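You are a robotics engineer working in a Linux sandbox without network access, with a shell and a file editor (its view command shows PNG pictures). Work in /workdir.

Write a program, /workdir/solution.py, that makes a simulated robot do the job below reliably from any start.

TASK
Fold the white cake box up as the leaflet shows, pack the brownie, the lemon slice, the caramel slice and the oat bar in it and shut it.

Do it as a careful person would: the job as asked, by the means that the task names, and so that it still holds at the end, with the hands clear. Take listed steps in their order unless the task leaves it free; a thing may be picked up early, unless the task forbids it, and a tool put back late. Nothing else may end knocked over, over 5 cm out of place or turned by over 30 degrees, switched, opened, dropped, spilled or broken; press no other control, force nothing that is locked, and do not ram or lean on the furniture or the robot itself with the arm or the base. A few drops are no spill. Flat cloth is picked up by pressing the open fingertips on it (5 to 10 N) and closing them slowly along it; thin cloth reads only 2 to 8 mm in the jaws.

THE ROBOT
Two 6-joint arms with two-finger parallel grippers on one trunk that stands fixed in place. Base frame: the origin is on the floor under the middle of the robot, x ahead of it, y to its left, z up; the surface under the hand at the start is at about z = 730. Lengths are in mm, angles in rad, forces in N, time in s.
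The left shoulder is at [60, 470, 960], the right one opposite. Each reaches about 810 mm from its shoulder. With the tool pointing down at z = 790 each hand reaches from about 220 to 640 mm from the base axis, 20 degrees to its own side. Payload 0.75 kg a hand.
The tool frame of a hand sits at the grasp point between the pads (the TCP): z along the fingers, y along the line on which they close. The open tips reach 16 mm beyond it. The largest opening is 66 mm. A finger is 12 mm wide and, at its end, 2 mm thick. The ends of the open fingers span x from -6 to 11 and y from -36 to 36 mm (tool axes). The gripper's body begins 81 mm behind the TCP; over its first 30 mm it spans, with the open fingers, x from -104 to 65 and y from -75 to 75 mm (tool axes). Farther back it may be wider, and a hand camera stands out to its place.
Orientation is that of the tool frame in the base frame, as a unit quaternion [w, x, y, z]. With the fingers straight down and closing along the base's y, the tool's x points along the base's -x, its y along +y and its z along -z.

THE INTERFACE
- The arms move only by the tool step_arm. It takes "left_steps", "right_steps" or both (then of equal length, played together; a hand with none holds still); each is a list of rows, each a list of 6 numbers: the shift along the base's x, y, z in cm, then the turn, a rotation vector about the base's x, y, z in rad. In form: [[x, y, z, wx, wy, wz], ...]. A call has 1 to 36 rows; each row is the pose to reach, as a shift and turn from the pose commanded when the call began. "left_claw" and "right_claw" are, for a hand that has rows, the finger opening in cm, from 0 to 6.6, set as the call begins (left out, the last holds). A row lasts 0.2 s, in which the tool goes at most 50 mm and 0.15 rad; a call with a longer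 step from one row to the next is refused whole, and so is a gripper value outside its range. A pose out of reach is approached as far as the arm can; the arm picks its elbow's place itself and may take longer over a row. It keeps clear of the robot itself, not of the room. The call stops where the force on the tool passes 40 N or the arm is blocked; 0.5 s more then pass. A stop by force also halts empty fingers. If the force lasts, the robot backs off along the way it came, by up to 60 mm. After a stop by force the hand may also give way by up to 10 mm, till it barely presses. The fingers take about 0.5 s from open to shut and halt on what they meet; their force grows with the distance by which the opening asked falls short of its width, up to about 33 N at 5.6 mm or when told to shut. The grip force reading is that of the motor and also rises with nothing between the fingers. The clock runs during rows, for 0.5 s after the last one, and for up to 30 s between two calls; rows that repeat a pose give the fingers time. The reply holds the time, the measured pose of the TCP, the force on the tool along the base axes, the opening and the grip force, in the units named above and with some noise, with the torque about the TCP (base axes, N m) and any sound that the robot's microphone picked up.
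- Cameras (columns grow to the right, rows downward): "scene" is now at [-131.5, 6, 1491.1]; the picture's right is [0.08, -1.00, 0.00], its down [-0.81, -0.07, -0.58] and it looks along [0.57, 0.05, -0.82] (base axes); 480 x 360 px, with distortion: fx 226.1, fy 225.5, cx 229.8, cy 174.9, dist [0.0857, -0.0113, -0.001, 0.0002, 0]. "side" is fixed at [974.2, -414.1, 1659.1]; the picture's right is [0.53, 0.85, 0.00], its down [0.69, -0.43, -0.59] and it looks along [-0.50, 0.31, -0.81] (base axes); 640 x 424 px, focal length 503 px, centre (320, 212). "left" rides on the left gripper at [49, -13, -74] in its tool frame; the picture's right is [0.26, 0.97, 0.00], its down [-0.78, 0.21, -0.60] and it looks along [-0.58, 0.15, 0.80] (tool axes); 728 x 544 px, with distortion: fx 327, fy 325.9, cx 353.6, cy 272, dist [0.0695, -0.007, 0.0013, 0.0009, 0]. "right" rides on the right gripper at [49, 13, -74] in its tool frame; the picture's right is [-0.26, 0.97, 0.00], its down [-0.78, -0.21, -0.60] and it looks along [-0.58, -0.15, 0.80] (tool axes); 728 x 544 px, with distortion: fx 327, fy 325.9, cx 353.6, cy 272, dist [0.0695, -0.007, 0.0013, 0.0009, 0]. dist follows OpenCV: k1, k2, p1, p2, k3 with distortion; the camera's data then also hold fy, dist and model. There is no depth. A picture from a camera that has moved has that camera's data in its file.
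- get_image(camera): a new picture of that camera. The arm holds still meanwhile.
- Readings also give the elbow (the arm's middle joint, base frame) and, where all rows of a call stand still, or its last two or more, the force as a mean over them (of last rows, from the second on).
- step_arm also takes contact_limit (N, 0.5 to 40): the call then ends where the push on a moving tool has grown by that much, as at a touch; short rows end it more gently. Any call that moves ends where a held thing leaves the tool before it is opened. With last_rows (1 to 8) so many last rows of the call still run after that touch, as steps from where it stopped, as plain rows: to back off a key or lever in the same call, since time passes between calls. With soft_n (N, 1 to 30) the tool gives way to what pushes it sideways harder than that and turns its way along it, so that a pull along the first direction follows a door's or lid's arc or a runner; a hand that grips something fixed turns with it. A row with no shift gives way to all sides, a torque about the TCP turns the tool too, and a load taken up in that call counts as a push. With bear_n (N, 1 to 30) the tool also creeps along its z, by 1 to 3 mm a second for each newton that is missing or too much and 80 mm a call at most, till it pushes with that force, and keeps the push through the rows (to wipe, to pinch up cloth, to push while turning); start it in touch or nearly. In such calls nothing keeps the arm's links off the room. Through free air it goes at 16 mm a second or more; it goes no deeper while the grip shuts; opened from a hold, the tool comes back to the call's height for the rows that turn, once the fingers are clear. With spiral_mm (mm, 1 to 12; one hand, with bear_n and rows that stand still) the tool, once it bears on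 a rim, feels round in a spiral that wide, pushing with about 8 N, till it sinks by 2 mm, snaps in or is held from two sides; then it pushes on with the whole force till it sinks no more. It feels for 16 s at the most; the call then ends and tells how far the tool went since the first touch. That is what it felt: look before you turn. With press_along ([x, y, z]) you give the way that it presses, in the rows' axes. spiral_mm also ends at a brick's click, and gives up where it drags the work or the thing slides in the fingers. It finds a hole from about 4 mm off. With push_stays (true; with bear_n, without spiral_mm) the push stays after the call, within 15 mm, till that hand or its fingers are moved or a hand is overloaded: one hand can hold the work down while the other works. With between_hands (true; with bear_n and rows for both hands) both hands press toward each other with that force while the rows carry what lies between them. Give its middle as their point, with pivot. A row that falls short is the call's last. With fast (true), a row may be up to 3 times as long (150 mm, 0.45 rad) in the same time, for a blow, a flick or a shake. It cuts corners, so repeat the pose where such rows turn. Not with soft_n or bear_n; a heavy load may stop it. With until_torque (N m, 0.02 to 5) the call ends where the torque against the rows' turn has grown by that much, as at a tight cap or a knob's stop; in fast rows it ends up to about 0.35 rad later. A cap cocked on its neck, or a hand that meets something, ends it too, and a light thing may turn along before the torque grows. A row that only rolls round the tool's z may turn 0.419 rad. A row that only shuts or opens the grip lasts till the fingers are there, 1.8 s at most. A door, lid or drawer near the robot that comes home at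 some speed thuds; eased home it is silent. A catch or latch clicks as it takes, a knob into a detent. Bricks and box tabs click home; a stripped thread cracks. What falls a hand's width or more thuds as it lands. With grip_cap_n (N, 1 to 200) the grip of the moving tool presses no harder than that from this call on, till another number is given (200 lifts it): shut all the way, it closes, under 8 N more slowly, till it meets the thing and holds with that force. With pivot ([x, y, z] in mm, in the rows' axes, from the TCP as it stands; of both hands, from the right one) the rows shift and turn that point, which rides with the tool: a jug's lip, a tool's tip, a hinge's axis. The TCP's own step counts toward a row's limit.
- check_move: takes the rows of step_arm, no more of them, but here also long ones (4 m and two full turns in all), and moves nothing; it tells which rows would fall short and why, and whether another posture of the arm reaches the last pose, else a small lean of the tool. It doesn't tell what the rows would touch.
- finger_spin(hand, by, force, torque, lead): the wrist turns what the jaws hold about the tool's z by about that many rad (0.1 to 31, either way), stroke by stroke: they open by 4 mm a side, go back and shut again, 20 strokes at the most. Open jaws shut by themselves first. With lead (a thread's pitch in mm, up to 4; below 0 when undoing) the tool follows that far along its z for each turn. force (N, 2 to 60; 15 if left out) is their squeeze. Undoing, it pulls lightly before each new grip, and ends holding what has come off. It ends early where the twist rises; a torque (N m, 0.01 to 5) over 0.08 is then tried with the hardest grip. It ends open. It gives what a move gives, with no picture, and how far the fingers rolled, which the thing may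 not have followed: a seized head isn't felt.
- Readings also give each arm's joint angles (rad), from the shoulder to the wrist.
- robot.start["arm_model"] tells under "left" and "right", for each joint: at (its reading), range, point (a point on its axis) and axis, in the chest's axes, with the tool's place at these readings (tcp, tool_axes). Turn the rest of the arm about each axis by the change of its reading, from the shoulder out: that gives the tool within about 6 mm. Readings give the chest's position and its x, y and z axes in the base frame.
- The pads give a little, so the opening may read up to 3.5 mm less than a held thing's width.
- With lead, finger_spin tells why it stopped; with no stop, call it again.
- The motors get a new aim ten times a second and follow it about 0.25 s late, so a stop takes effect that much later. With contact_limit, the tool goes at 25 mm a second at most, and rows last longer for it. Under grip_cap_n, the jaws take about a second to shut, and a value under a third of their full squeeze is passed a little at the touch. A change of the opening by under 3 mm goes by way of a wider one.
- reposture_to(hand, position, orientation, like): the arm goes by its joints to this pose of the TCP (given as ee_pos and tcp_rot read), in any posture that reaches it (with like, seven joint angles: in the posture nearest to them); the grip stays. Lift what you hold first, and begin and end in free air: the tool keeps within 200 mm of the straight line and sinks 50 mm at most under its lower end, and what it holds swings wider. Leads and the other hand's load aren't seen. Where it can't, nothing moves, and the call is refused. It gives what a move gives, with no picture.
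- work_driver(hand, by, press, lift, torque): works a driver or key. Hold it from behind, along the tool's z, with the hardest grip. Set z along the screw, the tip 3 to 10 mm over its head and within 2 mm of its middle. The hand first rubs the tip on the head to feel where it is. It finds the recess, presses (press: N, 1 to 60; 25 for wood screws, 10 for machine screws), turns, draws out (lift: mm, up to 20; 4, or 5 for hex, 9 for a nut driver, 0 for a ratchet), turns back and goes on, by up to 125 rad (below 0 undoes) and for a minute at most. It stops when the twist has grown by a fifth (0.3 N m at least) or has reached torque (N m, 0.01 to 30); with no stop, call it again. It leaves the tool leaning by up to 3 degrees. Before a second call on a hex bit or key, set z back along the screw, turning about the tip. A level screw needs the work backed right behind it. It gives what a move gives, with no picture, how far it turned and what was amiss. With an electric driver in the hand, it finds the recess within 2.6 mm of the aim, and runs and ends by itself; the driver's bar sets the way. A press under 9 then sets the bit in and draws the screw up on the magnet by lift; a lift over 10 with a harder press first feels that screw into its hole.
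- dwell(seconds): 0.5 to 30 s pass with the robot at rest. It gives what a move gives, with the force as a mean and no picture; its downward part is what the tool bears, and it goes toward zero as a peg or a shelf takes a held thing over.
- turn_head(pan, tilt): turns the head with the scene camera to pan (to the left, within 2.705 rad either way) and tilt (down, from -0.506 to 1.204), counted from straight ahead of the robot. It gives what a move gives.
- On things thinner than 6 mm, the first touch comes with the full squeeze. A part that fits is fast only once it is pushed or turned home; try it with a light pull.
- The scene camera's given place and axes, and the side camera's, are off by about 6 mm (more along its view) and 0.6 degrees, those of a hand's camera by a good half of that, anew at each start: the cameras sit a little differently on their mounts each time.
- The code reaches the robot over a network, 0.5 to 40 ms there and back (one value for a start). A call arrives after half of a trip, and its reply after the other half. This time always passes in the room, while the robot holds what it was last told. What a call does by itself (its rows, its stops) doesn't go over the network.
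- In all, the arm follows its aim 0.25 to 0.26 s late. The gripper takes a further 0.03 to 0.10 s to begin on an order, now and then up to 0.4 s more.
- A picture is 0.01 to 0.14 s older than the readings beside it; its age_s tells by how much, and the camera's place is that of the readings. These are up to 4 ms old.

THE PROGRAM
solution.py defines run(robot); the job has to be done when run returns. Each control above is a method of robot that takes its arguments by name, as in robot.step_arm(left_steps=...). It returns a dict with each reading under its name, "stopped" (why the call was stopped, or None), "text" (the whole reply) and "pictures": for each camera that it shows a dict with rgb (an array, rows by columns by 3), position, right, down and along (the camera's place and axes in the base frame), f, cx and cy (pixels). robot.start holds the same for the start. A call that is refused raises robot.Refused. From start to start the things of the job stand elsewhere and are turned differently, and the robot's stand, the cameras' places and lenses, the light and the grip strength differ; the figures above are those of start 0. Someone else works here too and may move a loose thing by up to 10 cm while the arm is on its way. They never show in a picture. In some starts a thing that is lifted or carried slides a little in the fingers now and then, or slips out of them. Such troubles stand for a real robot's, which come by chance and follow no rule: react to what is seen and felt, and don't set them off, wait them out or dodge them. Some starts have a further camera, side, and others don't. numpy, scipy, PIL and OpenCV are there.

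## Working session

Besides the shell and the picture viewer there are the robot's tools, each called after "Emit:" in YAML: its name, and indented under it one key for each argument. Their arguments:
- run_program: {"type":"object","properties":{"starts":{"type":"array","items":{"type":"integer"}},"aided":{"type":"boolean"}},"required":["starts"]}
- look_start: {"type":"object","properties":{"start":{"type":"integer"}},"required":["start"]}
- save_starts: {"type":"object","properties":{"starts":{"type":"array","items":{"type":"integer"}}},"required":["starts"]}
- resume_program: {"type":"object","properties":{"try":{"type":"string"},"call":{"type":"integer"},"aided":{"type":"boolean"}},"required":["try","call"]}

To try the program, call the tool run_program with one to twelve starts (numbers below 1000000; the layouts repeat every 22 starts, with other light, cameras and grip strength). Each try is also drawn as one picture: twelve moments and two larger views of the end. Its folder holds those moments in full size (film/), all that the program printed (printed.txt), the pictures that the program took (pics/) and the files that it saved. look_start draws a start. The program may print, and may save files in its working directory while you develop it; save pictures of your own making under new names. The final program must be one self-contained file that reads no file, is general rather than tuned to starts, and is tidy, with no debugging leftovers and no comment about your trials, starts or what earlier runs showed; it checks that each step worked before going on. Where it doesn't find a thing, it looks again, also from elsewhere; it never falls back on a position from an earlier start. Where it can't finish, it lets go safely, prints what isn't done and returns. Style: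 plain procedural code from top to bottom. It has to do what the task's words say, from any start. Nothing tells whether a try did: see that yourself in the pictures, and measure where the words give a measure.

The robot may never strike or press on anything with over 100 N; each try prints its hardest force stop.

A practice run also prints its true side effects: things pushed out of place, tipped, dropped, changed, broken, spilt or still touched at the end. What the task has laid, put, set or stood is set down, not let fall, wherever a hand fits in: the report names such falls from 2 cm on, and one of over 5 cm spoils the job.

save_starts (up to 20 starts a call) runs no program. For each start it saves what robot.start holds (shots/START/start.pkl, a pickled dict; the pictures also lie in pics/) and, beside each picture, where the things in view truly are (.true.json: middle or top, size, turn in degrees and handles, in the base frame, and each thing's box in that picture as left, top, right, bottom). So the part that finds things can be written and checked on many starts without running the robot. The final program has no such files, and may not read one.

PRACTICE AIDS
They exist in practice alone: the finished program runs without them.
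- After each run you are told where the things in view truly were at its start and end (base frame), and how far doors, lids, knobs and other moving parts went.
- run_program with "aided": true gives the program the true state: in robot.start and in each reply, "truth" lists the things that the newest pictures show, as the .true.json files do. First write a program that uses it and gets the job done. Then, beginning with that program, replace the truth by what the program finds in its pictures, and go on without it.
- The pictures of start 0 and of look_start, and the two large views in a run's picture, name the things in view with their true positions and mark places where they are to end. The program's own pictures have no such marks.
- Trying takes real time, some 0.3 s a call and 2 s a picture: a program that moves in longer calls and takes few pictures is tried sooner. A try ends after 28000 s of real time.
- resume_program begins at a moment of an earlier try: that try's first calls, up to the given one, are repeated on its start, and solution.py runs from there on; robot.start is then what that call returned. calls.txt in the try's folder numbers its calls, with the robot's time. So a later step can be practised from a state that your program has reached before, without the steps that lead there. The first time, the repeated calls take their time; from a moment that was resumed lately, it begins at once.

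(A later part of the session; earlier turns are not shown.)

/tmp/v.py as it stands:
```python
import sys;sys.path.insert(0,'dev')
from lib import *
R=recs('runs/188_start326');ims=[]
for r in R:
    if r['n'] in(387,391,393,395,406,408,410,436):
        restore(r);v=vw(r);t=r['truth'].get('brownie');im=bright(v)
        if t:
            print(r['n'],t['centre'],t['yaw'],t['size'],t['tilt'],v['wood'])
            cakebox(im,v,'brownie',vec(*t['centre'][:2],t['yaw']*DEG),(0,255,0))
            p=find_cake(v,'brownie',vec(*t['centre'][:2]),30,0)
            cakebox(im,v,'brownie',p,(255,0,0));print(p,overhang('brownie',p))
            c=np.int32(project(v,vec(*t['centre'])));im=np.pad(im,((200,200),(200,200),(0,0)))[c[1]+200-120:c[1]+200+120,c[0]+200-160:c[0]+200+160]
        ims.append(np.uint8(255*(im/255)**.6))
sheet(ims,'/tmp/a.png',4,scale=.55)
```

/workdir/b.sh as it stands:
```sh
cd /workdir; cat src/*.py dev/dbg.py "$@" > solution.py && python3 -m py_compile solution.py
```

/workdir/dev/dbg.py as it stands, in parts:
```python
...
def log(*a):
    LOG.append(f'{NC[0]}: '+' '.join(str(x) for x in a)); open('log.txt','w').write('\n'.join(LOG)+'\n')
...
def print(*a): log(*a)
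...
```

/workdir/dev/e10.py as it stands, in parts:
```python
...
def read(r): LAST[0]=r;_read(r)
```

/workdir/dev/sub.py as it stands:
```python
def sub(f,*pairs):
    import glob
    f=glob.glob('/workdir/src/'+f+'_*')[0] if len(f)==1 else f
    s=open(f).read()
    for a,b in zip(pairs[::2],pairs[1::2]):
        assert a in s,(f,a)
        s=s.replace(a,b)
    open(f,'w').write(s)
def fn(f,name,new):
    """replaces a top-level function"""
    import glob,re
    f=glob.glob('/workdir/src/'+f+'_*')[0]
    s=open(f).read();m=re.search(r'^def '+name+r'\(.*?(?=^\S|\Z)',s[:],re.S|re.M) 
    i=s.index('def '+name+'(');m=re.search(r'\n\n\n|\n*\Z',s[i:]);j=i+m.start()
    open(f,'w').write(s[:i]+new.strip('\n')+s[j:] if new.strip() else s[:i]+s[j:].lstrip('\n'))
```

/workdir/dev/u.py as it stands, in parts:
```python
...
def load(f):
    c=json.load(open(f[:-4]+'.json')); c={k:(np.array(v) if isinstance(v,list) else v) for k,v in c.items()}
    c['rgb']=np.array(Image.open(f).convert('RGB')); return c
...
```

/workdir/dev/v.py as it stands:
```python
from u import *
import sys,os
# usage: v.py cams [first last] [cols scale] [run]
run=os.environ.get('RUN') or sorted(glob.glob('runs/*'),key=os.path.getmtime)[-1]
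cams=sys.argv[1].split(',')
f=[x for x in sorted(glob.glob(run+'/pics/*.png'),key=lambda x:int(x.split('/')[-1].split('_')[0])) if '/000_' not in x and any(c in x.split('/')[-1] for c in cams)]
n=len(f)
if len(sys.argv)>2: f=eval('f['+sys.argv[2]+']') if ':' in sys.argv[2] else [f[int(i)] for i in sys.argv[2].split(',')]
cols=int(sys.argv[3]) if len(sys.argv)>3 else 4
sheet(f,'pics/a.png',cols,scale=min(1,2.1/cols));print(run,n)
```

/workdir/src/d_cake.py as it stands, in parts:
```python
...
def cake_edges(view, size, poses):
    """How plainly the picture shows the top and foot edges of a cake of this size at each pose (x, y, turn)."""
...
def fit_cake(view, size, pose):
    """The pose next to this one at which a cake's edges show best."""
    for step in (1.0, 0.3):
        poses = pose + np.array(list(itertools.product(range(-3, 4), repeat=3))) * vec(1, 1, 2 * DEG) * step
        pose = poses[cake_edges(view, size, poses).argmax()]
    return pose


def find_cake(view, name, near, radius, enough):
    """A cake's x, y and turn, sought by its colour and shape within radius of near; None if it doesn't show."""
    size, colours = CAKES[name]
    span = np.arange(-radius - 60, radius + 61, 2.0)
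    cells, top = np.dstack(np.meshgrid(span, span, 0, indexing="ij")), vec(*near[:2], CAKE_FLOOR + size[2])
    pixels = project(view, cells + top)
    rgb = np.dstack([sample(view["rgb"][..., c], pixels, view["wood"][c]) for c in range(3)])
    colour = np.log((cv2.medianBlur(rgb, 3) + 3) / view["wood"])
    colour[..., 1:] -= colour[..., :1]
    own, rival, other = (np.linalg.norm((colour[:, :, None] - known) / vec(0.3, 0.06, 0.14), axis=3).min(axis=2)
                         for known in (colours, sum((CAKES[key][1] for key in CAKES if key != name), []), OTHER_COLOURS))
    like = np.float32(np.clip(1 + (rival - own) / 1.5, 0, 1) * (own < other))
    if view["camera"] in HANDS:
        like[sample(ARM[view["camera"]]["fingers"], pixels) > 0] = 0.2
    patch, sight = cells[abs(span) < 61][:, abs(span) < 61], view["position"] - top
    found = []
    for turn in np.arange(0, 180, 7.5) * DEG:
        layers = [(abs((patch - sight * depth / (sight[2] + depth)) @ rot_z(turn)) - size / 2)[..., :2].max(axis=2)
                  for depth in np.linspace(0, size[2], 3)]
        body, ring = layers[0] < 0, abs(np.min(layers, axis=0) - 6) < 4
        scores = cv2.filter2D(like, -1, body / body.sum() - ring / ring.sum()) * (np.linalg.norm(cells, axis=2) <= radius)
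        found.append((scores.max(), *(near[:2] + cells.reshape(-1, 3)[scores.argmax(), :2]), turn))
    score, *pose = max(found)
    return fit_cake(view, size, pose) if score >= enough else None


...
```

```bash
cd /workdir && cat > /tmp/ev2.py <<'E'
import pickle,numpy as np
np.set_printoptions(precision=2,suppress=True,linewidth=200)
O=pickle.load(open('/tmp/e1.pkl','rb'))+pickle.load(open('/tmp/e2.pkl','rb'))
for br in(1,0):
  for inb in(0,1):
    S=[o for o in O if (o[2]=='brownie')==br and o[3]==inb]
    print('brownie' if br else 'other','box' if inb else 'tray',len(S),np.mean([len(o[4]) for o in S]))
    for w in(0,.5,1,2,4,100):
        B=np.array([o[4][np.argmax(o[4][:,0]+w*o[4][:,1])] for o in S])
        print('   w',w,'bad turn',(abs(B[:,4])>8).sum(),'(score>.7:',((abs(B[:,4])>8)&(np.array([o[4][:,0].max() for o in S])>.7)).sum(),') bad pos',(np.hypot(B[:,2],B[:,3])>9).sum())
for o in O:
    b=o[4][np.argmax(o[4][:,0]+2*o[4][:,1])]
    if abs(b[4])>8: print(o[:4],b,o[4][np.argmin(abs(o[4][:,4]))])
E
python3 /tmp/ev2.py
```

```text
brownie tray 79 16.835443037974684
   w 0 bad turn 16 (score>.7: 11 ) bad pos 14
   w 0.5 bad turn 15 (score>.7: 10 ) bad pos 15
   w 1 bad turn 14 (score>.7: 9 ) bad pos 12
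   w 2 bad turn 13 (score>.7: 8 ) bad pos 10
   w 4 bad turn 12 (score>.7: 7 ) bad pos 10
   w 100 bad turn 12 (score>.7: 7 ) bad pos 10
brownie box 88 21.295454545454547
   w 0 bad turn 31 (score>.7: 18 ) bad pos 11
   w 0.5 bad turn 15 (score>.7: 9 ) bad pos 6
   w 1 bad turn 12 (score>.7: 7 ) bad pos 5
   w 2 bad turn 10 (score>.7: 5 ) bad pos 5
   w 4 bad turn 9 (score>.7: 5 ) bad pos 4
   w 100 bad turn 6 (score>.7: 5 ) bad pos 3
other tray 85 9.188235294117646
   w 0 bad turn 3 (score>.7: 0 ) bad pos 7
   w 0.5 bad turn 4 (score>.7: 1 ) bad pos 6
   w 1 bad turn 7 (score>.7: 1 ) bad pos 7
   w 2 bad turn 7 (score>.7: 1 ) bad pos 7
   w 4 bad turn 8 (score>.7: 1 ) bad pos 7
   w 100 bad turn 9 (score>.7: 2 ) bad pos 9
other box 58 7.086206896551724
   w 0 bad turn 0 (score>.7: 0 ) bad pos 3
   w 0.5 bad turn 1 (score>.7: 0 ) bad pos 3
   w 1 bad turn 2 (score>.7: 0 ) bad pos 3
   w 2 bad turn 2 (score>.7: 0 ) bad pos 3
   w 4 bad turn 2 (score>.7: 0 ) bad pos 3
   w 100 bad turn 2 (score>.7: 0 ) bad pos 3
('runs/188_start326', 412, 'brownie', np.True_) [  0.69   0.77  -5.7   -7.3  -87.1 ] [ 0.57  0.78 -1.7  -2.4   0.3 ]
('runs/188_start326', 436, 'brownie', np.True_) [  0.68   0.67  -6.    -9.   -81.5 ] [ 0.58  0.68 -2.1  -8.9  -1.3 ]
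('runs/188_start326', 442, 'brownie', np.True_) [  0.64   0.71  -2.6  -18.   -89.6 ] [  0.49   0.75   2.3  -12.3   -0.1 ]
('runs/188_start326', 461, 'brownie', np.True_) [  0.69   0.69  -5.9   -7.4  -85.7 ] [ 0.56  0.72 -2.1  -4.4   0.8 ]
('runs/188_start326', 463, 'caramel slice', np.True_) [  0.45   0.59   4.3   13.   -22.8 ] [ 0.51  0.5  -3.   11.4  -0.3 ]
('runs/188_start326', 471, 'caramel slice', np.True_) [  0.6    0.55  -7.     9.6  -21.  ] [  0.69   0.44 -10.3   -1.1    5.4 ]
('runs/188_start326', 495, 'brownie', np.True_) [ 0.94  0.71 -7.3  -3.   89.6 ] [ 0.74  0.63 -1.7  -7.9  -0.7 ]
('runs/188_start326', 497, 'brownie', np.True_) [  0.96   0.77  -7.    -2.3  -89.6 ] [ 0.81  0.59 -2.7   1.6  -0.7 ]
('runs/188_start326', 510, 'brownie', np.True_) [ 0.9   0.66  4.7  -5.3  88.  ] [ 0.79  0.59  3.3  -1.4   2.6 ]
('runs/188_start342', 435, 'caramel slice', np.False_) [  0.64   0.6   -1.     4.   -66.  ] [ 0.65  0.53  0.3  -0.1   1.2 ]
('runs/188_start343', 351, 'caramel slice', np.False_) [  0.69   0.63  -1.6    0.   -50.9 ] [ 0.73  0.51 -0.7  -1.3  -1.2 ]
('runs/188_start343', 383, 'brownie', np.False_) [ 0.74  0.62  4.3   5.6  88.7 ] [ 0.7   0.64 -0.4   0.   -0.4 ]
('runs/188_start343', 385, 'brownie', np.False_) [  0.61   0.66   0.3    8.3  -62.5 ] [0.58 0.58 1.3  1.3  0.1 ]
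('runs/188_start345', 337, 'lemon slice', np.False_) [  0.59   0.68   1.7   17.4  -72.5 ] [0.66 0.59 2.   8.3  2.3 ]
('runs/188_start345', 352, 'brownie', np.False_) [ 0.7   0.64  1.4  12.7  88.7 ] [0.66 0.61 1.3  4.   2.1 ]
('runs/188_start345', 354, 'brownie', np.False_) [  0.56   0.65   2.3   12.9  -59.3 ] [0.52 0.58 1.   1.   1.  ]
('runs/188_start346', 413, 'brownie', np.True_) [ 0.67  0.56  1.3   4.1  75.2 ] [ 0.57  0.52 -1.6   0.1  -0.7 ]
('runs/188_start347', 393, 'oat bar', np.False_) [  0.65   0.64   3.   -10.7    9.3 ] [  0.63   0.5    0.3  -11.3   -1.1 ]
('runs/188_start349', 469, 'brownie', np.False_) [ 0.75  0.64  1.3  11.   89.9 ] [ 0.73  0.63  1.3   5.   -0.1 ]
('runs/188_start349', 471, 'brownie', np.False_) [  0.71   0.67   2.3   11.3  -72.2 ] [ 0.65  0.57 -0.3   1.7   5.  ]
('runs/188_start350', 400, 'brownie', np.False_) [  0.73   0.63   4.7    8.   -73.3 ] [0.66 0.58 4.7  0.7  1.3 ]
('runs/188_start351', 351, 'caramel slice', np.False_) [  0.69   0.53   2.7   -2.3  -63.6 ] [ 0.67  0.48  4.   -7.    0.1 ]
('runs/188_start351', 385, 'brownie', np.False_) [  0.68   0.62   2.     7.   -64.6 ] [ 0.6   0.54  3.7  -0.4  -2.2 ]
('runs/184_start319', 387, 'caramel slice', np.False_) [  0.56   0.77   1.    14.   -89.8 ] [ 0.67  0.63  7.6   3.7  -0.2 ]
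('runs/184_start321', 369, 'brownie', np.False_) [ 0.64  0.6   4.    5.6  88.9 ] [ 0.63  0.6  -0.3   4.7   3.3 ]
('runs/184_start321', 371, 'brownie', np.False_) [ 0.61  0.62 -1.   11.   86.4 ] [ 0.53  0.59  0.3  -1.3  -1.7 ]
('runs/184_start323', 362, 'brownie', np.False_) [ 0.73  0.66  1.3   5.3  87.2 ] [0.72 0.65 2.3  6.7  1.5 ]
('runs/184_start323', 364, 'brownie', np.False_) [ 0.69  0.63  1.   11.   88.3 ] [ 0.61  0.58  1.3   3.6  -1.1 ]
('runs/184_start324', 381, 'brownie', np.True_) [  0.42   0.53   3.7   -0.7  -13.9 ] [ 0.43  0.52  2.1   0.   -7.6 ]
('runs/184_start325', 389, 'oat bar', np.False_) [ 0.67  0.61  0.9  -8.    8.8 ] [ 0.65  0.5  -0.4  -7.6  -1.1 ]
('runs/184_start333', 418, 'brownie', np.True_) [ 0.77  0.61 12.1   0.1  72.9 ] [ 0.73  0.53 12.7   2.4   0.9 ]
('runs/184_start336', 364, 'brownie', np.False_) [  0.7   0.7  -0.7   8.7 -63.2] [ 0.64  0.55 -4.3   7.7  -4.6 ]
```

```bash
cd /workdir && grep "cake err" runs/1{76,80,84,88}_*/log.txt | grep -v 188_start326 | cut -c1-110 | tail -40; cat > /tmp/ev3.py <<'E'
import pickle,numpy as np,glob
np.set_printoptions(precision=2,suppress=True,linewidth=200)
O=pickle.load(open('/tmp/e1.pkl','rb'))+pickle.load(open('/tmp/e2.pkl','rb'))
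K={}
for run in {o[0] for o in O}:
    R=pickle.load(open(run+'/rec.pkl','rb'));L=open(run+'/log.txt').read().splitlines()
    mc={int(l.split(':')[0]):l.split('move_cake ')[1] for l in L if 'move_cake' in l}
    for i,r in enumerate(R):
        if 'moved' in r: K[run,r['n']]=('box',None)
        elif r['n'] in mc: K[run,r['n']]='above',mc[r['n']]
        elif R[i-1]['n'] in mc: K[run,r['n']]='c1',mc[R[i-1]['n']]
        elif R[i-2]['n'] in mc: K[run,r['n']]='c2',mc[R[i-2]['n']]
for k in('box','above','c1','c2'):
  for br in(1,0):
    S=[o for o in O if (o[2]=='brownie')==br and K.get(o[:2],(0,0))[0]==k and (o[3] if k=='box' else K[o[:2]][1]==o[2])]
    t=f"{k} {'brownie' if br else 'other'} {len(S)}"
    for w in(0,.5,1,2,4,100):
        B=np.array([o[4][np.argmax(o[4][:,0]+w*o[4][:,1])] for o in S])
        t+=f" | w{w}: {(abs(B[:,4])>8).sum()} {(np.hypot(B[:,2],B[:,3])>9).sum()}"
    print(t)
    if br:
      for o in S:
        b=o[4][np.argmax(o[4][:,0]+1*o[4][:,1])]
        if abs(b[4])>8: print('    ',o[:3],b,o[4][np.argmin(abs(o[4][:,4]))])
E
python3 /tmp/ev3.py
```

```text
runs/176_start259/log.txt:393:   cake err brownie [-5.8 -6.9  8.6] 100
runs/176_start259/log.txt:410:   cake err brownie [ -1.   -7.5 -84.9] 100
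runs/176_start264/log.txt:480:   cake err brownie [-3.2  3.1 87.9] 100
runs/176_start264/log.txt:506:   cake err brownie [-1.5  2.7 88.5] 100
runs/176_start264/log.txt:523:   cake err brownie [-3.   2.8 87.4] 100
runs/176_start268/log.txt:402:   cake err brownie [  9.6  -0.8 -15.3] 100
runs/176_start268/log.txt:419:   cake err brownie [ 13.2   2.1 -71.6] 100
runs/176_start269/log.txt:431:   cake err brownie [  9.   -6.5 -79.6] 100
runs/176_start269/log.txt:448:   cake err brownie [ 10.9  -5.2 -79. ] 100
runs/176_start270/log.txt:422:   cake err brownie [ -3.4   5.4 -89.6] 100
runs/176_start271/log.txt:403:   cake err brownie [  4.8  -5.8 -87.7] 100
runs/176_start271/log.txt:420:   cake err brownie [  7.3  -2.7 -70.2] 100
runs/176_start280/log.txt:373:   cake err brownie [-1.3 -9.4  1.2] 110
runs/176_start280/log.txt:375:   cake err brownie [-1.  -9.4  0.9] 14
runs/176_start280/log.txt:377:   cake err brownie [ -0.3 -10.   -0.5] 5
runs/176_start280/log.txt:415:   cake err caramel slice [-1.3 -9.1 -2.2] 110
runs/180_start281/log.txt:452:   cake err brownie [  2.2  -8.6 -89.5] 100
runs/180_start281/log.txt:469:   cake err brownie [  1.5  -6.6 -88.1] 100
runs/180_start295/log.txt:417:   cake err brownie [-3.3 -1.4 86.9] 100
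runs/180_start296/log.txt:333:   cake err oat bar [-9.8  1.9  0.4] 14
runs/180_start296/log.txt:335:   cake err oat bar [-9.7  1.9 -0.2] 5
runs/180_start296/log.txt:365:   cake err lemon slice [-9.2  3.3  0.4] 110
runs/180_start296/log.txt:390:   cake err brownie [-10.1   3.6   4.1] 110
runs/180_start296/log.txt:392:   cake err brownie [-9.8  2.  -0.6] 14
runs/180_start296/log.txt:394:   cake err brownie [-9.8  2.3 -1.2] 5
runs/180_start298/log.txt:419:   cake err brownie [-5.3 -8.4 15.6] 100
runs/184_start1017/log.txt:409:   cake err brownie [ 5.2 -1.  -7.8] 100
runs/184_start323/log.txt:392:   cake err brownie [-3.8 -1.6 87.4] 100
runs/184_start325/log.txt:400:   cake err brownie [  0.   -8.9 -89.9] 100
runs/184_start325/log.txt:417:   cake err brownie [  0.3  -9.2 -89.3] 100
runs/188_start346/log.txt:358:   cake err brownie [ -0.6 -10.    0.9] 110
runs/188_start346/log.txt:360:   cake err brownie [-0.3 -9.6  0.9] 14
runs/188_start346/log.txt:362:   cake err brownie [ 0.4 -9.6  0.1] 5
runs/188_start346/log.txt:375:   cake err lemon slice [ 1.3 -9.3 -0.4] 110
runs/188_start346/log.txt:377:   cake err lemon slice [ 1.3 -9.3 -0.4] 14
runs/188_start346/log.txt:379:   cake err lemon slice [ 2.  -9.6 -0.4] 5
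runs/188_start347/log.txt:404:   cake err brownie [ -0.1   1.2 -89. ] 100
runs/188_start347/log.txt:421:   cake err brownie [ -0.2  -9.4 -88.4] 100
runs/188_start351/log.txt:413:   cake err brownie [ -2.9   2.3 -89.2] 100
box brownie 63 | w0: 11 0 | w0.5: 1 0 | w1: 0 0 | w2: 0 0 | w4: 0 0 | w100: 1 0
box other 40 | w0: 0 1 | w0.5: 0 1 | w1: 0 1 | w2: 0 1 | w4: 0 1 | w100: 0 1
above brownie 26 | w0: 5 1 | w0.5: 4 1 | w1: 3 1 | w2: 1 1 | w4: 1 1 | w100: 1 1
     ('runs/188_start326', 434, 'brownie') [ 0.91  0.66 -5.7  -5.3  88.1 ] [ 0.74  0.76 -0.6  -2.7  -0.4 ]
     ('runs/188_start326', 467, 'brownie') [ 0.92  0.65 -5.   -6.   88.7 ] [ 0.72  0.76 -0.3  -2.7  -0.4 ]
     ('runs/188_start326', 510, 'brownie') [ 0.9   0.66  4.7  -5.3  88.  ] [ 0.79  0.59  3.3  -1.4   2.6 ]
above other 19 | w0: 0 0 | w0.5: 0 0 | w1: 0 0 | w2: 0 0 | w4: 0 0 | w100: 0 0
c1 brownie 26 | w0: 5 6 | w0.5: 3 4 | w1: 2 3 | w2: 2 3 | w4: 1 2 | w100: 0 2
     ('runs/188_start326', 436, 'brownie') [  0.68   0.67  -6.    -9.   -81.5 ] [ 0.58  0.68 -2.1  -8.9  -1.3 ]
     ('runs/188_start326', 461, 'brownie') [  0.69   0.69  -5.9   -7.4  -85.7 ] [ 0.56  0.72 -2.1  -4.4   0.8 ]
c1 other 16 | w0: 0 1 | w0.5: 0 1 | w1: 0 1 | w2: 0 1 | w4: 0 1 | w100: 0 1
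c2 brownie 25 | w0: 3 4 | w0.5: 1 2 | w1: 1 2 | w2: 1 2 | w4: 1 2 | w100: 0 1
     ('runs/188_start326', 412, 'brownie') [  0.69   0.77  -5.7   -7.3  -87.1 ] [ 0.57  0.78 -1.7  -2.4   0.3 ]
c2 other 19 | w0: 0 0 | w0.5: 0 0 | w1: 0 0 | w2: 0 0 | w4: 0 0 | w100: 0 0
```

```bash
cd /workdir && python3 - <<'E'
import sys;sys.path.insert(0,'dev')
from sub import *
sub('d','''    score, *pose = max(found)
    return fit_cake(view, size, pose) if score >= enough else None
''','''    if max(found)[0] < enough:
        return None
    found = np.array([entry for entry in found if entry[0] >= max(found)[0] - 0.2 * (size[0] < 1.4 * size[1])])
    poses = np.array([fit_cake(view, size, pose) for pose in found[:, 1:]])
    return poses[np.argmax(found[:, 0] + 4 * cake_edges(view, size, poses))]
''','''    """A cake's x, y and turn, sought by its colour and shape within radius of near; None if it doesn't show."""
''','''    """A cake's x, y and turn, sought by its colour and shape within radius of near; None if it doesn't show.

    A cake that is nearly square matches at many turns, and its edges decide among them.
    """
''')
E
python3 - <<'E'
import glob,re,collections
K={'far wall':'Sf','near wall':'Sn','inner':'I','near wing':'Wn','far wing':'Wf','flap':'Fl'}
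for b in(180,184,188):
  D=collections.defaultdict(list)
  for f in sorted(glob.glob(f'/workdir/runs/{b}_*/log.txt')):
    cur=None;seq=collections.defaultdict(list);p=''
    for l in open(f):
        m=re.search(r': prise (.*)',l)
        if m: cur=m.group(1).strip();p=''
        m=re.search(r'dip(\S+) slid(\S+)',l)
        if m: p=f'({m.group(1)},{m.group(2)})'
        if cur and 'see th' in l: seq[cur].append(re.search(r' %s=(\S+)'%K[cur],l).group(1)+p);cur=None
    for k in seq: D[k].append('>'.join(seq[k][:5]))
  print(b)
  for k in K: print('  ',k,' | '.join(D[k]))
E
```

```text
180
   far wall 6>23 | 19 | 5>19 | 18 | 18 | 3>21 | 6>22 | 18 | 18 | 16 | 6>21 | 7>22
   near wall 18 | 19 | 18 | 18 | 19 | 18 | 18 | 17 | 18 | 18 | 18 | 13>27
   inner 9 | 13 | 7>22 | 7>16 | 10 | 15 | 6>8 | 7>15 | 11>20 | 10 | 12 | 7>12
   near wing 20 | 22 | 19 | 20 | 20 | 19 | 14 | 19 | 16 | 17 | 19 | 20
   far wing 23 | 5>24 | 22 | 13>27 | 22 | 10>28 | 16 | 16 | 23 | 23 | 24 | 6>24
   flap 19 | 19 | 20 | 19 | 18 | 18 | 20 | 0>-1>-0>19 | 19 | 20 | 19 | 19
184
   far wall 10>25 | 4>22 | 3>21 | 5>21 | 6>23 | 9>25 | 15 | 18 | 18 | 17 | 8>24
   near wall 17 | 17 | 17 | 18 | 18 | 18 | 18 | 18 | 18 | 18 | 18
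   inner 7 | 7>16 | 7>16 | 10 | 14 | 6>10 | 7 | 7>15 | 8>15 | 5>13 | 9
   near wing 19 | 21 | 2>19 | 19 | 18 | 19 | 20 | 20 | 21 | 18 | 20
   far wing 24 | 4>27 | 3>26 | 6>27 | 21 | 26 | 9>24 | 10>24 | 22 | 7>25 | 19
   flap 20 | 19 | 20 | 20 | 18 | 19 | 18 | 19 | -1>-1>-1>-1>-1 | 20 | 20
188
   far wall 7(3.3,5.4)>22(1.9,0.2) | 3(3.3,0.9)>21(2.9,1.1) | 1(3.3,0.9)>7(2.9,0.1)>24(2.6,1.1) | 18(3.3,3.8) | 15(3.3,4.6) | 18(3.3,5.6) | 18(3.3,4.3) | 7(3.3,2.9)>22(1.9,-0.3) | 2(3.3,4.3)>21(1.9,0.2) | 7(3.3,3.6)>23(1.9,0.1) | 2(3.3,0.7)>22(2.9,0.1)
   near wall 18(2.6,-0.1) | 17(2.6,0.8) | 11(2.6,2.4)>26(3.3,7.7) | 18(2.6,0.1) | 18(2.6,0.7) | 18(2.6,4.5) | 18(2.6,1.9) | 12(2.6,1.5)>27(3.3,5.3) | 18(2.6,0.3) | 18(2.6,0.9) | 19(2.6,0.2)
   inner 7(3.3,3.7)>17(1.9,0.7) | 6(3.3,5.9)>14(1.9,-0.3) | 9(3.3,0.2)>9(2.9,-0.2) | 7(3.3,1.8)>16(2.9,-0.0) | 7(3.3,1.5)>12(2.9,0.2) | 7(3.3,2.3) | 5(3.3,1.6)>16(2.9,0.9) | 13(3.3,2.4) | 9(3.3,3.5)>16(1.9,-0.0) | 9(3.3,3.6) | 5(3.3,5.4)>16(1.9,-0.1)
   near wing 18(2.6,-0.3) | 19(2.6,0.8) | 19(2.6,3.2) | 19(2.6,1.6) | 17(2.6,0.9) | 19(2.6,3.0) | 21(2.6,3.9) | 20(2.6,1.0) | 20(2.6,0.8) | 20(2.6,3.4) | 20(2.6,0.2)
   far wing 18(3.3,5.5) | 11(3.3,4.1)>26(1.9,-0.0) | 3(3.3,4.2)>7(1.9,-0.1)>27(1.6,0.1) | 8(3.3,3.5)>26(1.9,0.3) | 10(3.3,5.9)>25(1.9,0.1) | 19(3.3,6.5) | 22(3.3,2.4) | 7(3.3,3.5)>25(1.9,-0.0) | 8(3.3,5.1)>28(1.9,0.4) | 22(3.3,3.9) | 12(3.3,3.2)>32(1.9,3.1)
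   flap 20(2.6,3.1) | 0(2.6,4.1)>23(2.3,2.4) | 19(2.6,1.0) | 20(2.6,3.5) | 20(2.6,2.8) | 19(2.6,3.0) | 3(2.6,6.3)>24(2.3,2.3) | 18(2.6,1.0) | 19(2.6,0.5) | 20(2.6,-0.0) | 19(2.6,1.9)
```

```bash
cd /workdir && python3 /tmp/v.py | grep -v '^[0-9]'; ./b.sh && timeout 300 python3 dev/fake.py 3 2>&1 | tail -2; cat src/*.py > solution.py && python3 -m py_compile solution.py && cp solution.py final_v2.py && (python3 -m pyflakes solution.py 2>/dev/null; grep -nE "open\(|pickle|truth|log\(\*|print" solution.py)
```

```text
[380.4 125.7   1.4] 125.36402255799965
[382.  133.7   1.6] 131.0451848701477
[382.7 132.7   1.5] 130.61077861084001
[383.  133.    1.5] 130.90994761979113
[381.3  -0.6   1.6] -3.25236502590505
[381.7  -1.    1.6] -3.570703471820778
[380.3  -1.    1.6] -3.73256356798467
[375.    0.    0.2] -5.518338946928395
left reach view_into_box<cakes_in_box 593.96 3
left reach hold<hold_front 572.56 3
1729:        print("The box is folded, packed and shut.")
1731:        print(f"Not finished: {trouble}. Not done: {', '.join(words for _, words in steps)}.")
```

Emit:
run_program:
  starts: [1023,1024,1025,1026,1027,1028,1029,1030,1031,1032,1033]

```text
start 1023: the program ran to its end; ended at 1397 s after 491 calls; force stops 0; side effects: none; picture: runs/189_start1023/film.png
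truly, at the start (base frame, mm): white cake box middle [416.0, 4.0, 731.0], turned 170.0 degrees; brownie middle [530.0, 255.0, 746.0], turned 85.0 degrees; white cake box inside top [415.0, 2.0, 733.0], turned 170.0 degrees; lemon slice middle [457.0, 259.0, 744.0], turned 80.0 degrees; caramel slice middle [386.0, 267.0, 745.0], turned 78.0 degrees; oat bar middle [316.0, 285.0, 745.0], turned 84.0 degrees; white cake box right side middle [291.0, 27.0, 731.0], turned to 0.0 degrees (shut 90.0, open 0.0); white cake box right back ear middle [271.0, -83.0, 731.0], turned to 0.0 degrees (shut 90.0, open 0.0); white cake box right front ear middle [311.0, 137.0, 732.0], turned to 0.0 degrees (shut 90.0, open 0.0); chimney biscuit middle [468.0, 428.0, 766.0], turned -90.0 degrees; white cake box back wall middle [396.0, -107.0, 731.0], turned to -0.0 degrees (shut 90.0, open 0.0); forked tree biscuit middle [516.0, 428.0, 776.0], turned -90.0 degrees; white cake box front wall middle [436.0, 114.0, 731.0], turned to -0.0 degrees (shut 90.0, open 0.0); fence biscuit middle [468.0, 513.0, 760.0], turned -90.0 degrees; white cake box right lid wing middle [261.0, -194.0, 731.0], turned to 0.0 degrees (shut 90.0, open 0.0); white cake box wall top middle [441.0, 143.0, 731.0], turned to -0.0 degrees (shut 90.0, open 0.0)
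truly, at the end (base frame, mm): white cake box middle [378.0, -46.0, 731.0], turned 179.0 degrees; brownie middle [327.0, -1.0, 745.0], turned 90.0 degrees; white cake box inside top [377.0, -48.0, 733.0], turned 179.0 degrees; lemon slice middle [327.0, -84.0, 743.0], turned 89.0 degrees; caramel slice middle [381.0, -11.0, 744.0], turned 89.0 degrees; oat bar middle [432.0, -16.0, 744.0], turned 88.0 degrees; chimney biscuit middle [468.0, 428.0, 766.0], turned -90.0 degrees; forked tree biscuit middle [516.0, 428.0, 776.0], turned -90.0 degrees; fence biscuit middle [468.0, 513.0, 760.0], turned -90.0 degrees; snowman biscuit middle [516.0, 513.0, 775.0], turned -90.0 degrees; forked tree biscuit middle [564.0, 428.0, 776.0], turned -90.0 degrees; small steel tray middle [422.0, 267.0, 735.0], turned 82.0 degrees; pointed tree biscuit middle [564.0, 513.0, 781.0], turned -90.0 degrees; fence biscuit middle [468.0, 598.0, 760.0], turned -90.0 degrees; small biscuit holder middle [540.0, 513.0, 739.0], turned -90.0 degrees; gingerbread man middle [516.0, 598.0, 774.0], turned -90.0 degrees
truly, parts that move: white cake box right side turns from 90 (shut) to 0 (open) degrees: 0 at the start, 0 to 148.3 on the way, 89.6 at the end; white cake box right back ear turns from 90 (shut) to 0 (open) degrees: 0 at the start, -28.5 to 150.9 on the way, 89.5 at the end; white cake box right front ear turns from 90 (shut) to 0 (open) degrees: 0 at the start, -28 to 148.7 on the way, 89.6 at the end; white cake box back wall turns from 90 (shut) to 0 (open) degrees: -0 at the start, -1.4 to 90.5 on the way, 88.4 at the end; white cake box front wall turns from 90 (shut) to 0 (open) degrees: -0 at the start, -0.3 to 90.6 on the way, 89.5 at the end; white cake box right lid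 wing turns from 90 (shut) to 0 (open) degrees: 0 at the start, 0 to 165.3 on the way, 90.4 at the end; white cake box wall top turns from 90 (shut) to 0 (open) degrees: -0 at the start, -0.4 to 95 on the way, 92.1 at the end; white cake box lid flap turns from 90 (shut) to 0 (open) degrees: 0 at the start, 0 to 113.8 on the way, 86 at the end
The box is folded, packed and shut.

start 1024: the program ran to its end; ended at 1263 s after 444 calls; force stops 0; side effects: none; picture: runs/189_start1024/film.png
truly, at the start (base frame, mm): white cake box middle [413.0, -114.0, 731.0], turned -161.0 degrees; brownie middle [475.0, 212.0, 746.0], turned 73.0 degrees; white cake box inside top [413.0, -115.0, 733.0], turned -161.0 degrees; lemon slice middle [405.0, 230.0, 744.0], turned 68.0 degrees; caramel slice middle [337.0, 254.0, 745.0], turned 66.0 degrees; oat bar middle [272.0, 285.0, 745.0], turned 72.0 degrees; chimney biscuit middle [418.0, 478.0, 766.0], turned -90.0 degrees; forked tree biscuit middle [466.0, 478.0, 776.0], turned -90.0 degrees; forked tree biscuit middle [514.0, 478.0, 776.0], turned -90.0 degrees; white cake box front wall middle [375.0, -8.0, 731.0], turned to -0.0 degrees (shut 90.0, open 0.0); white cake box wall top middle [366.0, 19.0, 731.0], turned to -0.0 degrees (shut 90.0, open 0.0); snowman biscuit middle [466.0, 563.0, 775.0], turned -90.0 degrees; white cake box inner wall middle [357.0, 46.0, 731.0], turned to -0.0 degrees (shut 90.0, open 0.0); white cake box right front ear middle [256.0, -49.0, 731.0], turned to -0.0 degrees (shut 90.0, open 0.0); fence biscuit middle [418.0, 563.0, 760.0], turned -90.0 degrees; pointed tree biscuit middle [514.0, 563.0, 781.0], turned -90.0 degrees
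truly, at the end (base frame, mm): white cake box middle [385.0, -39.0, 731.0], turned -180.0 degrees; brownie middle [333.0, 5.0, 745.0], turned 91.0 degrees; white cake box inside top [385.0, -41.0, 733.0], turned -180.0 degrees; lemon slice middle [334.0, -78.0, 743.0], turned 90.0 degrees; caramel slice middle [387.0, -1.0, 744.0], turned 91.0 degrees; oat bar middle [388.0, -74.0, 744.0], turned 90.0 degrees; chimney biscuit middle [418.0, 478.0, 766.0], turned -90.0 degrees; forked tree biscuit middle [466.0, 478.0, 776.0], turned -90.0 degrees; forked tree biscuit middle [514.0, 478.0, 776.0], turned -90.0 degrees; snowman biscuit middle [466.0, 563.0, 775.0], turned -90.0 degrees; fence biscuit middle [418.0, 563.0, 760.0], turned -90.0 degrees; pointed tree biscuit middle [514.0, 563.0, 781.0], turned -90.0 degrees; small steel tray middle [372.0, 246.0, 735.0], turned 70.0 degrees; small biscuit holder middle [490.0, 563.0, 739.0], turned -90.0 degrees; ridge biscuit middle [562.0, 563.0, 766.0], turned -90.0 degrees; gingerbread man middle [466.0, 648.0, 774.0], turned -90.0 degrees
truly, parts that move: white cake box front wall turns from 90 (shut) to 0 (open) degrees: -0 at the start, -0.2 to 90.6 on the way, 89.4 at the end; white cake box wall top turns from 90 (shut) to 0 (open) degrees: -0 at the start, -0.3 to 91.7 on the way, 89.9 at the end; white cake box inner wall turns from 90 (shut) to 0 (open) degrees: -0 at the start, -0 to 130.1 on the way, 89.3 at the end; white cake box right front ear turns from 90 (shut) to 0 (open) degrees: -0 at the start, -28.4 to 146.7 on the way, 89.6 at the end; white cake box right lid wing turns from 90 (shut) to 0 (open) degrees: 0 at the start, 0 to 160.2 on the way, 90.6 at the end; white cake box lid turns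 from 90 (shut) to 0 (open) degrees: 0 at the start, -1.9 to 93.4 on the way, 93.4 at the end; white cake box lid flap turns from 90 (shut) to 0 (open) degrees: 0 at the start, 0 to 113.6 on the way, 86.6 at the end; white cake box right back ear turns from 90 (shut) to 0 (open) degrees: 0 at the start, -28.8 to 148.8 on the way, 89.5 at the end
The box is folded, packed and shut.

start 1025: the program ran to its end; ended at 1297 s after 457 calls; force stops 0; side effects: none; picture: runs/189_start1025/film.png
truly, at the start (base frame, mm): white cake box middle [426.0, -54.0, 731.0], turned -171.0 degrees; brownie middle [276.0, 260.0, 746.0], turned -93.0 degrees; white cake box inside top [426.0, -56.0, 733.0], turned -171.0 degrees; lemon slice middle [348.0, 259.0, 744.0], turned -98.0 degrees; caramel slice middle [420.0, 253.0, 745.0], turned -100.0 degrees; oat bar middle [491.0, 239.0, 745.0], turned -94.0 degrees; small steel tray middle [383.0, 252.0, 735.0], turned -96.0 degrees; white cake box right side middle [300.0, -75.0, 731.0], turned to 0.0 degrees (shut 90.0, open 0.0); white cake box right front ear middle [282.0, 36.0, 731.0], turned to -0.0 degrees (shut 90.0, open 0.0); white cake box inner wall middle [398.0, 113.0, 731.0], turned to -0.0 degrees (shut 90.0, open 0.0); white cake box front wall middle [407.0, 57.0, 731.0], turned to -0.0 degrees (shut 90.0, open 0.0); white cake box wall top middle [402.0, 85.0, 731.0], turned to -0.0 degrees (shut 90.0, open 0.0); white cake box right back ear middle [319.0, -185.0, 731.0], turned to 0.0 degrees (shut 90.0, open 0.0); white cake box back wall middle [444.0, -165.0, 731.0], turned to -0.0 degrees (shut 90.0, open 0.0); chimney biscuit middle [468.0, 478.0, 766.0], turned -90.0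 degrees; white cake box left front ear middle [532.0, 78.0, 731.0], turned to -0.0 degrees (shut 90.0, open 0.0)
truly, at the end (base frame, mm): white cake box middle [382.0, -42.0, 731.0], turned 179.0 degrees; brownie middle [436.0, 0.0, 745.0], turned -90.0 degrees; white cake box inside top [382.0, -44.0, 733.0], turned 179.0 degrees; lemon slice middle [383.0, -9.0, 743.0], turned -89.0 degrees; caramel slice middle [385.0, -82.0, 744.0], turned -91.0 degrees; oat bar middle [332.0, -11.0, 744.0], turned -90.0 degrees; chimney biscuit middle [468.0, 478.0, 766.0], turned -90.0 degrees; forked tree biscuit middle [516.0, 478.0, 776.0], turned -90.0 degrees; fence biscuit middle [468.0, 563.0, 760.0], turned -90.0 degrees; forked tree biscuit middle [564.0, 478.0, 776.0], turned -90.0 degrees; snowman biscuit middle [516.0, 563.0, 775.0], turned -90.0 degrees; small steel tray middle [383.0, 252.0, 735.0], turned -96.0 degrees; pointed tree biscuit middle [564.0, 563.0, 781.0], turned -90.0 degrees; white cake box back wall middle [381.0, -129.0, 757.0], turned to 89.9 degrees (shut 90.0, open 0.0); small biscuit holder middle [540.0, 563.0, 739.0], turned -90.0 degrees; white cake box left back ear middle [454.0, -126.0, 757.0], turned to 89.6 degrees (shut 90.0, open 0.0)
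truly, parts that move: white cake box right side turns from 90 (shut) to 0 (open) degrees: 0 at the start, 0 to 148.6 on the way, 89.4 at the end; white cake box right front ear turns from 90 (shut) to 0 (open) degrees: -0 at the start, -29.6 to 150.1 on the way, 89.6 at the end; white cake box inner wall turns from 90 (shut) to 0 (open) degrees: -0 at the start, -0 to 134.2 on the way, 89 at the end; white cake box front wall turns from 90 (shut) to 0 (open) degrees: -0 at the start, -0.2 to 90.6 on the way, 89.4 at the end; white cake box wall top turns from 90 (shut) to 0 (open) degrees: -0 at the start, -0.4 to 92.1 on the way, 90.2 at the end; white cake box right back ear turns from 90 (shut) to 0 (open) degrees: 0 at the start, -30 to 152.4 on the way, 89.6 at the end; white cake box back wall turns from 90 (shut) to 0 (open) degrees: -0 at the start, -1.5 to 90.5 on the way, 89.9 at the end; white cake box left front ear turns from 90 (shut) to 0 (open) degrees: -0 at the start, -28.6 to 147.3 on the way, 89.6 at the end
The box is folded, packed and shut.

start 1026: the program ran to its end; ended at 1180 s after 416 calls; force stops 0; side effects: none; picture: runs/189_start1026/film.png
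truly, at the start (base frame, mm): white cake box middle [338.0, -112.0, 731.0], turned -171.0 degrees; brownie middle [503.0, 244.0, 746.0], turned 107.0 degrees; white cake box inside top [338.0, -114.0, 733.0], turned -171.0 degrees; lemon slice middle [435.0, 220.0, 744.0], turned 102.0 degrees; caramel slice middle [366.0, 200.0, 745.0], turned 100.0 degrees; oat bar middle [294.0, 190.0, 745.0], turned 106.0 degrees; white cake box front wall middle [321.0, -1.0, 731.0], turned to -0.0 degrees (shut 90.0, open 0.0); white cake box back wall middle [355.0, -223.0, 731.0], turned to -0.0 degrees (shut 90.0, open 0.0); white cake box right side middle [212.0, -131.0, 731.0], turned to 0.0 degrees (shut 90.0, open 0.0); white cake box wall top middle [317.0, 27.0, 731.0], turned to -0.0 degrees (shut 90.0, open 0.0); white cake box left side middle [464.0, -93.0, 731.0], turned to 0.0 degrees (shut 90.0, open 0.0); white cake box inner wall middle [313.0, 55.0, 731.0], turned to -0.0 degrees (shut 90.0, open 0.0); white cake box right front ear middle [196.0, -20.0, 731.0], turned to -0.0 degrees (shut 90.0, open 0.0); white cake box left front ear middle [447.0, 18.0, 731.0], turned to -0.0 degrees (shut 90.0, open 0.0); white cake box right back ear middle [229.0, -242.0, 731.0], turned to 0.0 degrees (shut 90.0, open 0.0); white cake box left back ear middle [480.0, -204.0, 731.0], turned to 0.0 degrees (shut 90.0, open 0.0)
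truly, at the end (base frame, mm): white cake box middle [380.0, -45.0, 731.0], turned 179.0 degrees; brownie middle [327.0, -2.0, 745.0], turned 90.0 degrees; white cake box inside top [380.0, -47.0, 733.0], turned 179.0 degrees; lemon slice middle [327.0, -82.0, 743.0], turned 89.0 degrees; caramel slice middle [383.0, -6.0, 744.0], turned 89.0 degrees; oat bar middle [383.0, -81.0, 744.0], turned 91.0 degrees; chimney biscuit middle [468.0, 428.0, 766.0], turned -90.0 degrees; forked tree biscuit middle [516.0, 428.0, 776.0], turned -90.0 degrees; fence biscuit middle [468.0, 513.0, 760.0], turned -90.0 degrees; snowman biscuit middle [516.0, 513.0, 775.0], turned -90.0 degrees; forked tree biscuit middle [564.0, 428.0, 776.0], turned -90.0 degrees; pointed tree biscuit middle [564.0, 513.0, 781.0], turned -90.0 degrees; fence biscuit middle [468.0, 598.0, 760.0], turned -90.0 degrees; small biscuit holder middle [540.0, 513.0, 739.0], turned -90.0 degrees; gingerbread man middle [516.0, 598.0, 774.0], turned -90.0 degrees; small steel tray middle [400.0, 214.0, 735.0], turned 104.0 degrees
truly, parts that move: white cake box front wall turns from 90 (shut) to 0 (open) degrees: -0 at the start, -0.1 to 90.6 on the way, 89.5 at the end; white cake box back wall turns from 90 (shut) to 0 (open) degrees: -0 at the start, -1.2 to 90.5 on the way, 90 at the end; white cake box right side turns from 90 (shut) to 0 (open) degrees: 0 at the start, 0 to 147.9 on the way, 89.4 at the end; white cake box wall top turns from 90 (shut) to 0 (open) degrees: -0 at the start, -0.1 to 85.6 on the way, 84.9 at the end; white cake box left side turns from 90 (shut) to 0 (open) degrees: 0 at the start, 0 to 149.1 on the way, 89.4 at the end; white cake box inner wall turns from 90 (shut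) to 0 (open) degrees: -0 at the start, -0 to 134 on the way, 94.3 at the end; white cake box right front ear turns from 90 (shut) to 0 (open) degrees: -0 at the start, -27.8 to 149.4 on the way, 89.6 at the end; white cake box left front ear turns from 90 (shut) to 0 (open) degrees: -0 at the start, -31 to 148.7 on the way, 89.6 at the end
The box is folded, packed and shut.

start 1027: the program ran to its end; ended at 1384 s after 502 calls; force stops 0; side effects: none; picture: runs/189_start1027/film.png
truly, at the start (base frame, mm): white cake box middle [396.0, -79.0, 731.0], turned 161.0 degrees; brownie middle [269.0, 283.0, 746.0], turned -95.0 degrees; white cake box inside top [395.0, -80.0, 733.0], turned 161.0 degrees; lemon slice middle [341.0, 281.0, 744.0], turned -100.0 degrees; caramel slice middle [413.0, 273.0, 745.0], turned -102.0 degrees; oat bar middle [483.0, 257.0, 745.0], turned -96.0 degrees; white cake box right front ear middle [312.0, 69.0, 731.0], turned to -0.0 degrees (shut 90.0, open 0.0); white cake box front wall middle [432.0, 27.0, 731.0], turned to -0.0 degrees (shut 90.0, open 0.0); white cake box right side middle [276.0, -37.0, 731.0], turned to 0.0 degrees (shut 90.0, open 0.0); white cake box wall top middle [442.0, 55.0, 731.0], turned to -0.0 degrees (shut 90.0, open 0.0); white cake box inner wall middle [451.0, 82.0, 731.0], turned to -0.0 degrees (shut 90.0, open 0.0); chimney biscuit middle [468.0, 478.0, 766.0], turned -90.0 degrees; small steel tray middle [377.0, 273.0, 735.0], turned -98.0 degrees; forked tree biscuit middle [516.0, 478.0, 776.0], turned -90.0 degrees; white cake box right back ear middle [239.0, -143.0, 731.0], turned to 0.0 degrees (shut 90.0, open 0.0); white cake box back wall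 middle [359.0, -185.0, 731.0], turned to -0.0 degrees (shut 90.0, open 0.0)
truly, at the end (base frame, mm): white cake box middle [377.0, -48.0, 731.0], turned 180.0 degrees; brownie middle [432.0, -6.0, 745.0], turned -90.0 degrees; white cake box inside top [377.0, -50.0, 733.0], turned 180.0 degrees; lemon slice middle [379.0, -90.0, 743.0], turned -90.0 degrees; caramel slice middle [379.0, -13.0, 744.0], turned -90.0 degrees; oat bar middle [323.0, -19.0, 744.0], turned -90.0 degrees; chimney biscuit middle [468.0, 478.0, 766.0], turned -90.0 degrees; forked tree biscuit middle [516.0, 478.0, 776.0], turned -90.0 degrees; small steel tray middle [377.0, 273.0, 735.0], turned -98.0 degrees; forked tree biscuit middle [564.0, 478.0, 776.0], turned -90.0 degrees; fence biscuit middle [468.0, 563.0, 760.0], turned -90.0 degrees; snowman biscuit middle [516.0, 563.0, 775.0], turned -90.0 degrees; pointed tree biscuit middle [564.0, 563.0, 781.0], turned -90.0 degrees; white cake box back wall middle [376.0, -135.0, 757.0], turned to 89.9 degrees (shut 90.0, open 0.0); small biscuit holder middle [540.0, 563.0, 739.0], turned -90.0 degrees; white cake box left back ear middle [449.0, -132.0, 757.0], turned to 89.6 degrees (shut 90.0, open 0.0)
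truly, parts that move: white cake box right front ear turns from 90 (shut) to 0 (open) degrees: -0 at the start, -28.2 to 148 on the way, 89.6 at the end; white cake box front wall turns from 90 (shut) to 0 (open) degrees: -0 at the start, -0.3 to 90.6 on the way, 89.5 at the end; white cake box right side turns from 90 (shut) to 0 (open) degrees: 0 at the start, 0 to 148.3 on the way, 89.4 at the end; white cake box wall top turns from 90 (shut) to 0 (open) degrees: -0 at the start, -0.7 to 86.7 on the way, 85.2 at the end; white cake box inner wall turns from 90 (shut) to 0 (open) degrees: -0 at the start, -0 to 133.1 on the way, 94 at the end; white cake box right back ear turns from 90 (shut) to 0 (open) degrees: 0 at the start, -28.7 to 150.9 on the way, 89.6 at the end; white cake box back wall turns from 90 (shut) to 0 (open) degrees: -0 at the start, -1.3 to 90.5 on the way, 89.9 at the end; white cake box left lid wing turns from 90 (shut) to 0 (open) degrees: 0 at the start, 0 to 172 on the way, 90.3 at the end
The box is folded, packed and shut.

start 1028: the program ran to its end; ended at 1324 s after 461 calls; force stops 0; side effects: none; picture: runs/189_start1028/film.png
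truly, at the start (base frame, mm): white cake box middle [351.0, -55.0, 731.0], turned 166.0 degrees; brownie middle [683.0, 221.0, 746.0], turned 96.0 degrees; white cake box inside top [351.0, -57.0, 733.0], turned 166.0 degrees; lemon slice middle [611.0, 210.0, 744.0], turned 91.0 degrees; caramel slice middle [540.0, 204.0, 745.0], turned 89.0 degrees; oat bar middle [467.0, 206.0, 745.0], turned 95.0 degrees; white cake box right side middle [228.0, -24.0, 731.0], turned to 0.0 degrees (shut 90.0, open 0.0); white cake box back wall middle [324.0, -164.0, 731.0], turned to -0.0 degrees (shut 90.0, open 0.0); white cake box right back ear middle [201.0, -132.0, 731.0], turned to 0.0 degrees (shut 90.0, open 0.0); white cake box inner wall middle [393.0, 110.0, 731.0], turned to -0.0 degrees (shut 90.0, open 0.0); white cake box front wall middle [379.0, 54.0, 731.0], turned to -0.0 degrees (shut 90.0, open 0.0); white cake box right front ear middle [256.0, 85.0, 731.0], turned to -0.0 degrees (shut 90.0, open 0.0); white cake box wall top middle [386.0, 82.0, 731.0], turned to -0.0 degrees (shut 90.0, open 0.0); white cake box lid middle [298.0, -268.0, 731.0], turned to 0.0 degrees (shut 90.0, open 0.0); white cake box right lid wing middle [184.0, -242.0, 731.0], turned to 0.0 degrees (shut 90.0, open 0.0); white cake box left side middle [475.0, -86.0, 731.0], turned to 0.0 degrees (shut 90.0, open 0.0)
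truly, at the end (base frame, mm): white cake box middle [386.0, -38.0, 731.0], turned -179.0 degrees; brownie middle [391.0, -91.0, 745.0], turned 2.0 degrees; white cake box inside top [386.0, -39.0, 733.0], turned -179.0 degrees; lemon slice middle [334.0, -1.0, 743.0], turned 91.0 degrees; caramel slice middle [388.0, -3.0, 744.0], turned 92.0 degrees; oat bar middle [439.0, -6.0, 744.0], turned 93.0 degrees; chimney biscuit middle [468.0, 428.0, 766.0], turned -90.0 degrees; forked tree biscuit middle [516.0, 428.0, 776.0], turned -90.0 degrees; fence biscuit middle [468.0, 513.0, 760.0], turned -90.0 degrees; snowman biscuit middle [516.0, 513.0, 775.0], turned -90.0 degrees; forked tree biscuit middle [564.0, 428.0, 776.0], turned -90.0 degrees; pointed tree biscuit middle [564.0, 513.0, 781.0], turned -90.0 degrees; fence biscuit middle [468.0, 598.0, 760.0], turned -90.0 degrees; small biscuit holder middle [540.0, 513.0, 739.0], turned -90.0 degrees; gingerbread man middle [516.0, 598.0, 774.0], turned -90.0 degrees; white cake box back wall middle [388.0, -125.0, 757.0], turned to 87.6 degrees (shut 90.0, open 0.0)
truly, parts that move: white cake box right side turns from 90 (shut) to 0 (open) degrees: 0 at the start, 0 to 148.5 on the way, 89.5 at the end; white cake box back wall turns from 90 (shut) to 0 (open) degrees: -0 at the start, -1.5 to 90.5 on the way, 87.6 at the end; white cake box right back ear turns from 90 (shut) to 0 (open) degrees: 0 at the start, -29.6 to 149.2 on the way, 89.4 at the end; white cake box inner wall turns from 90 (shut) to 0 (open) degrees: -0 at the start, -0 to 136.7 on the way, 87.2 at the end; white cake box front wall turns from 90 (shut) to 0 (open) degrees: -0 at the start, -0.2 to 90.6 on the way, 89.4 at the end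; white cake box right front ear turns from 90 (shut) to 0 (open) degrees: -0 at the start, -29.1 to 150.1 on the way, 89.6 at the end; white cake box wall top turns from 90 (shut) to 0 (open) degrees: -0 at the start, -0.5 to 93.7 on the way, 92 at the end; white cake box lid turns from 90 (shut) to 0 (open) degrees: 0 at the start, -2 to 93.6 on the way, 93.6 at the end
The box is folded, packed and shut.

start 1029: the program ran to its end; ended at 1275 s after 457 calls; force stops 0; side effects: none; picture: runs/189_start1029/film.png
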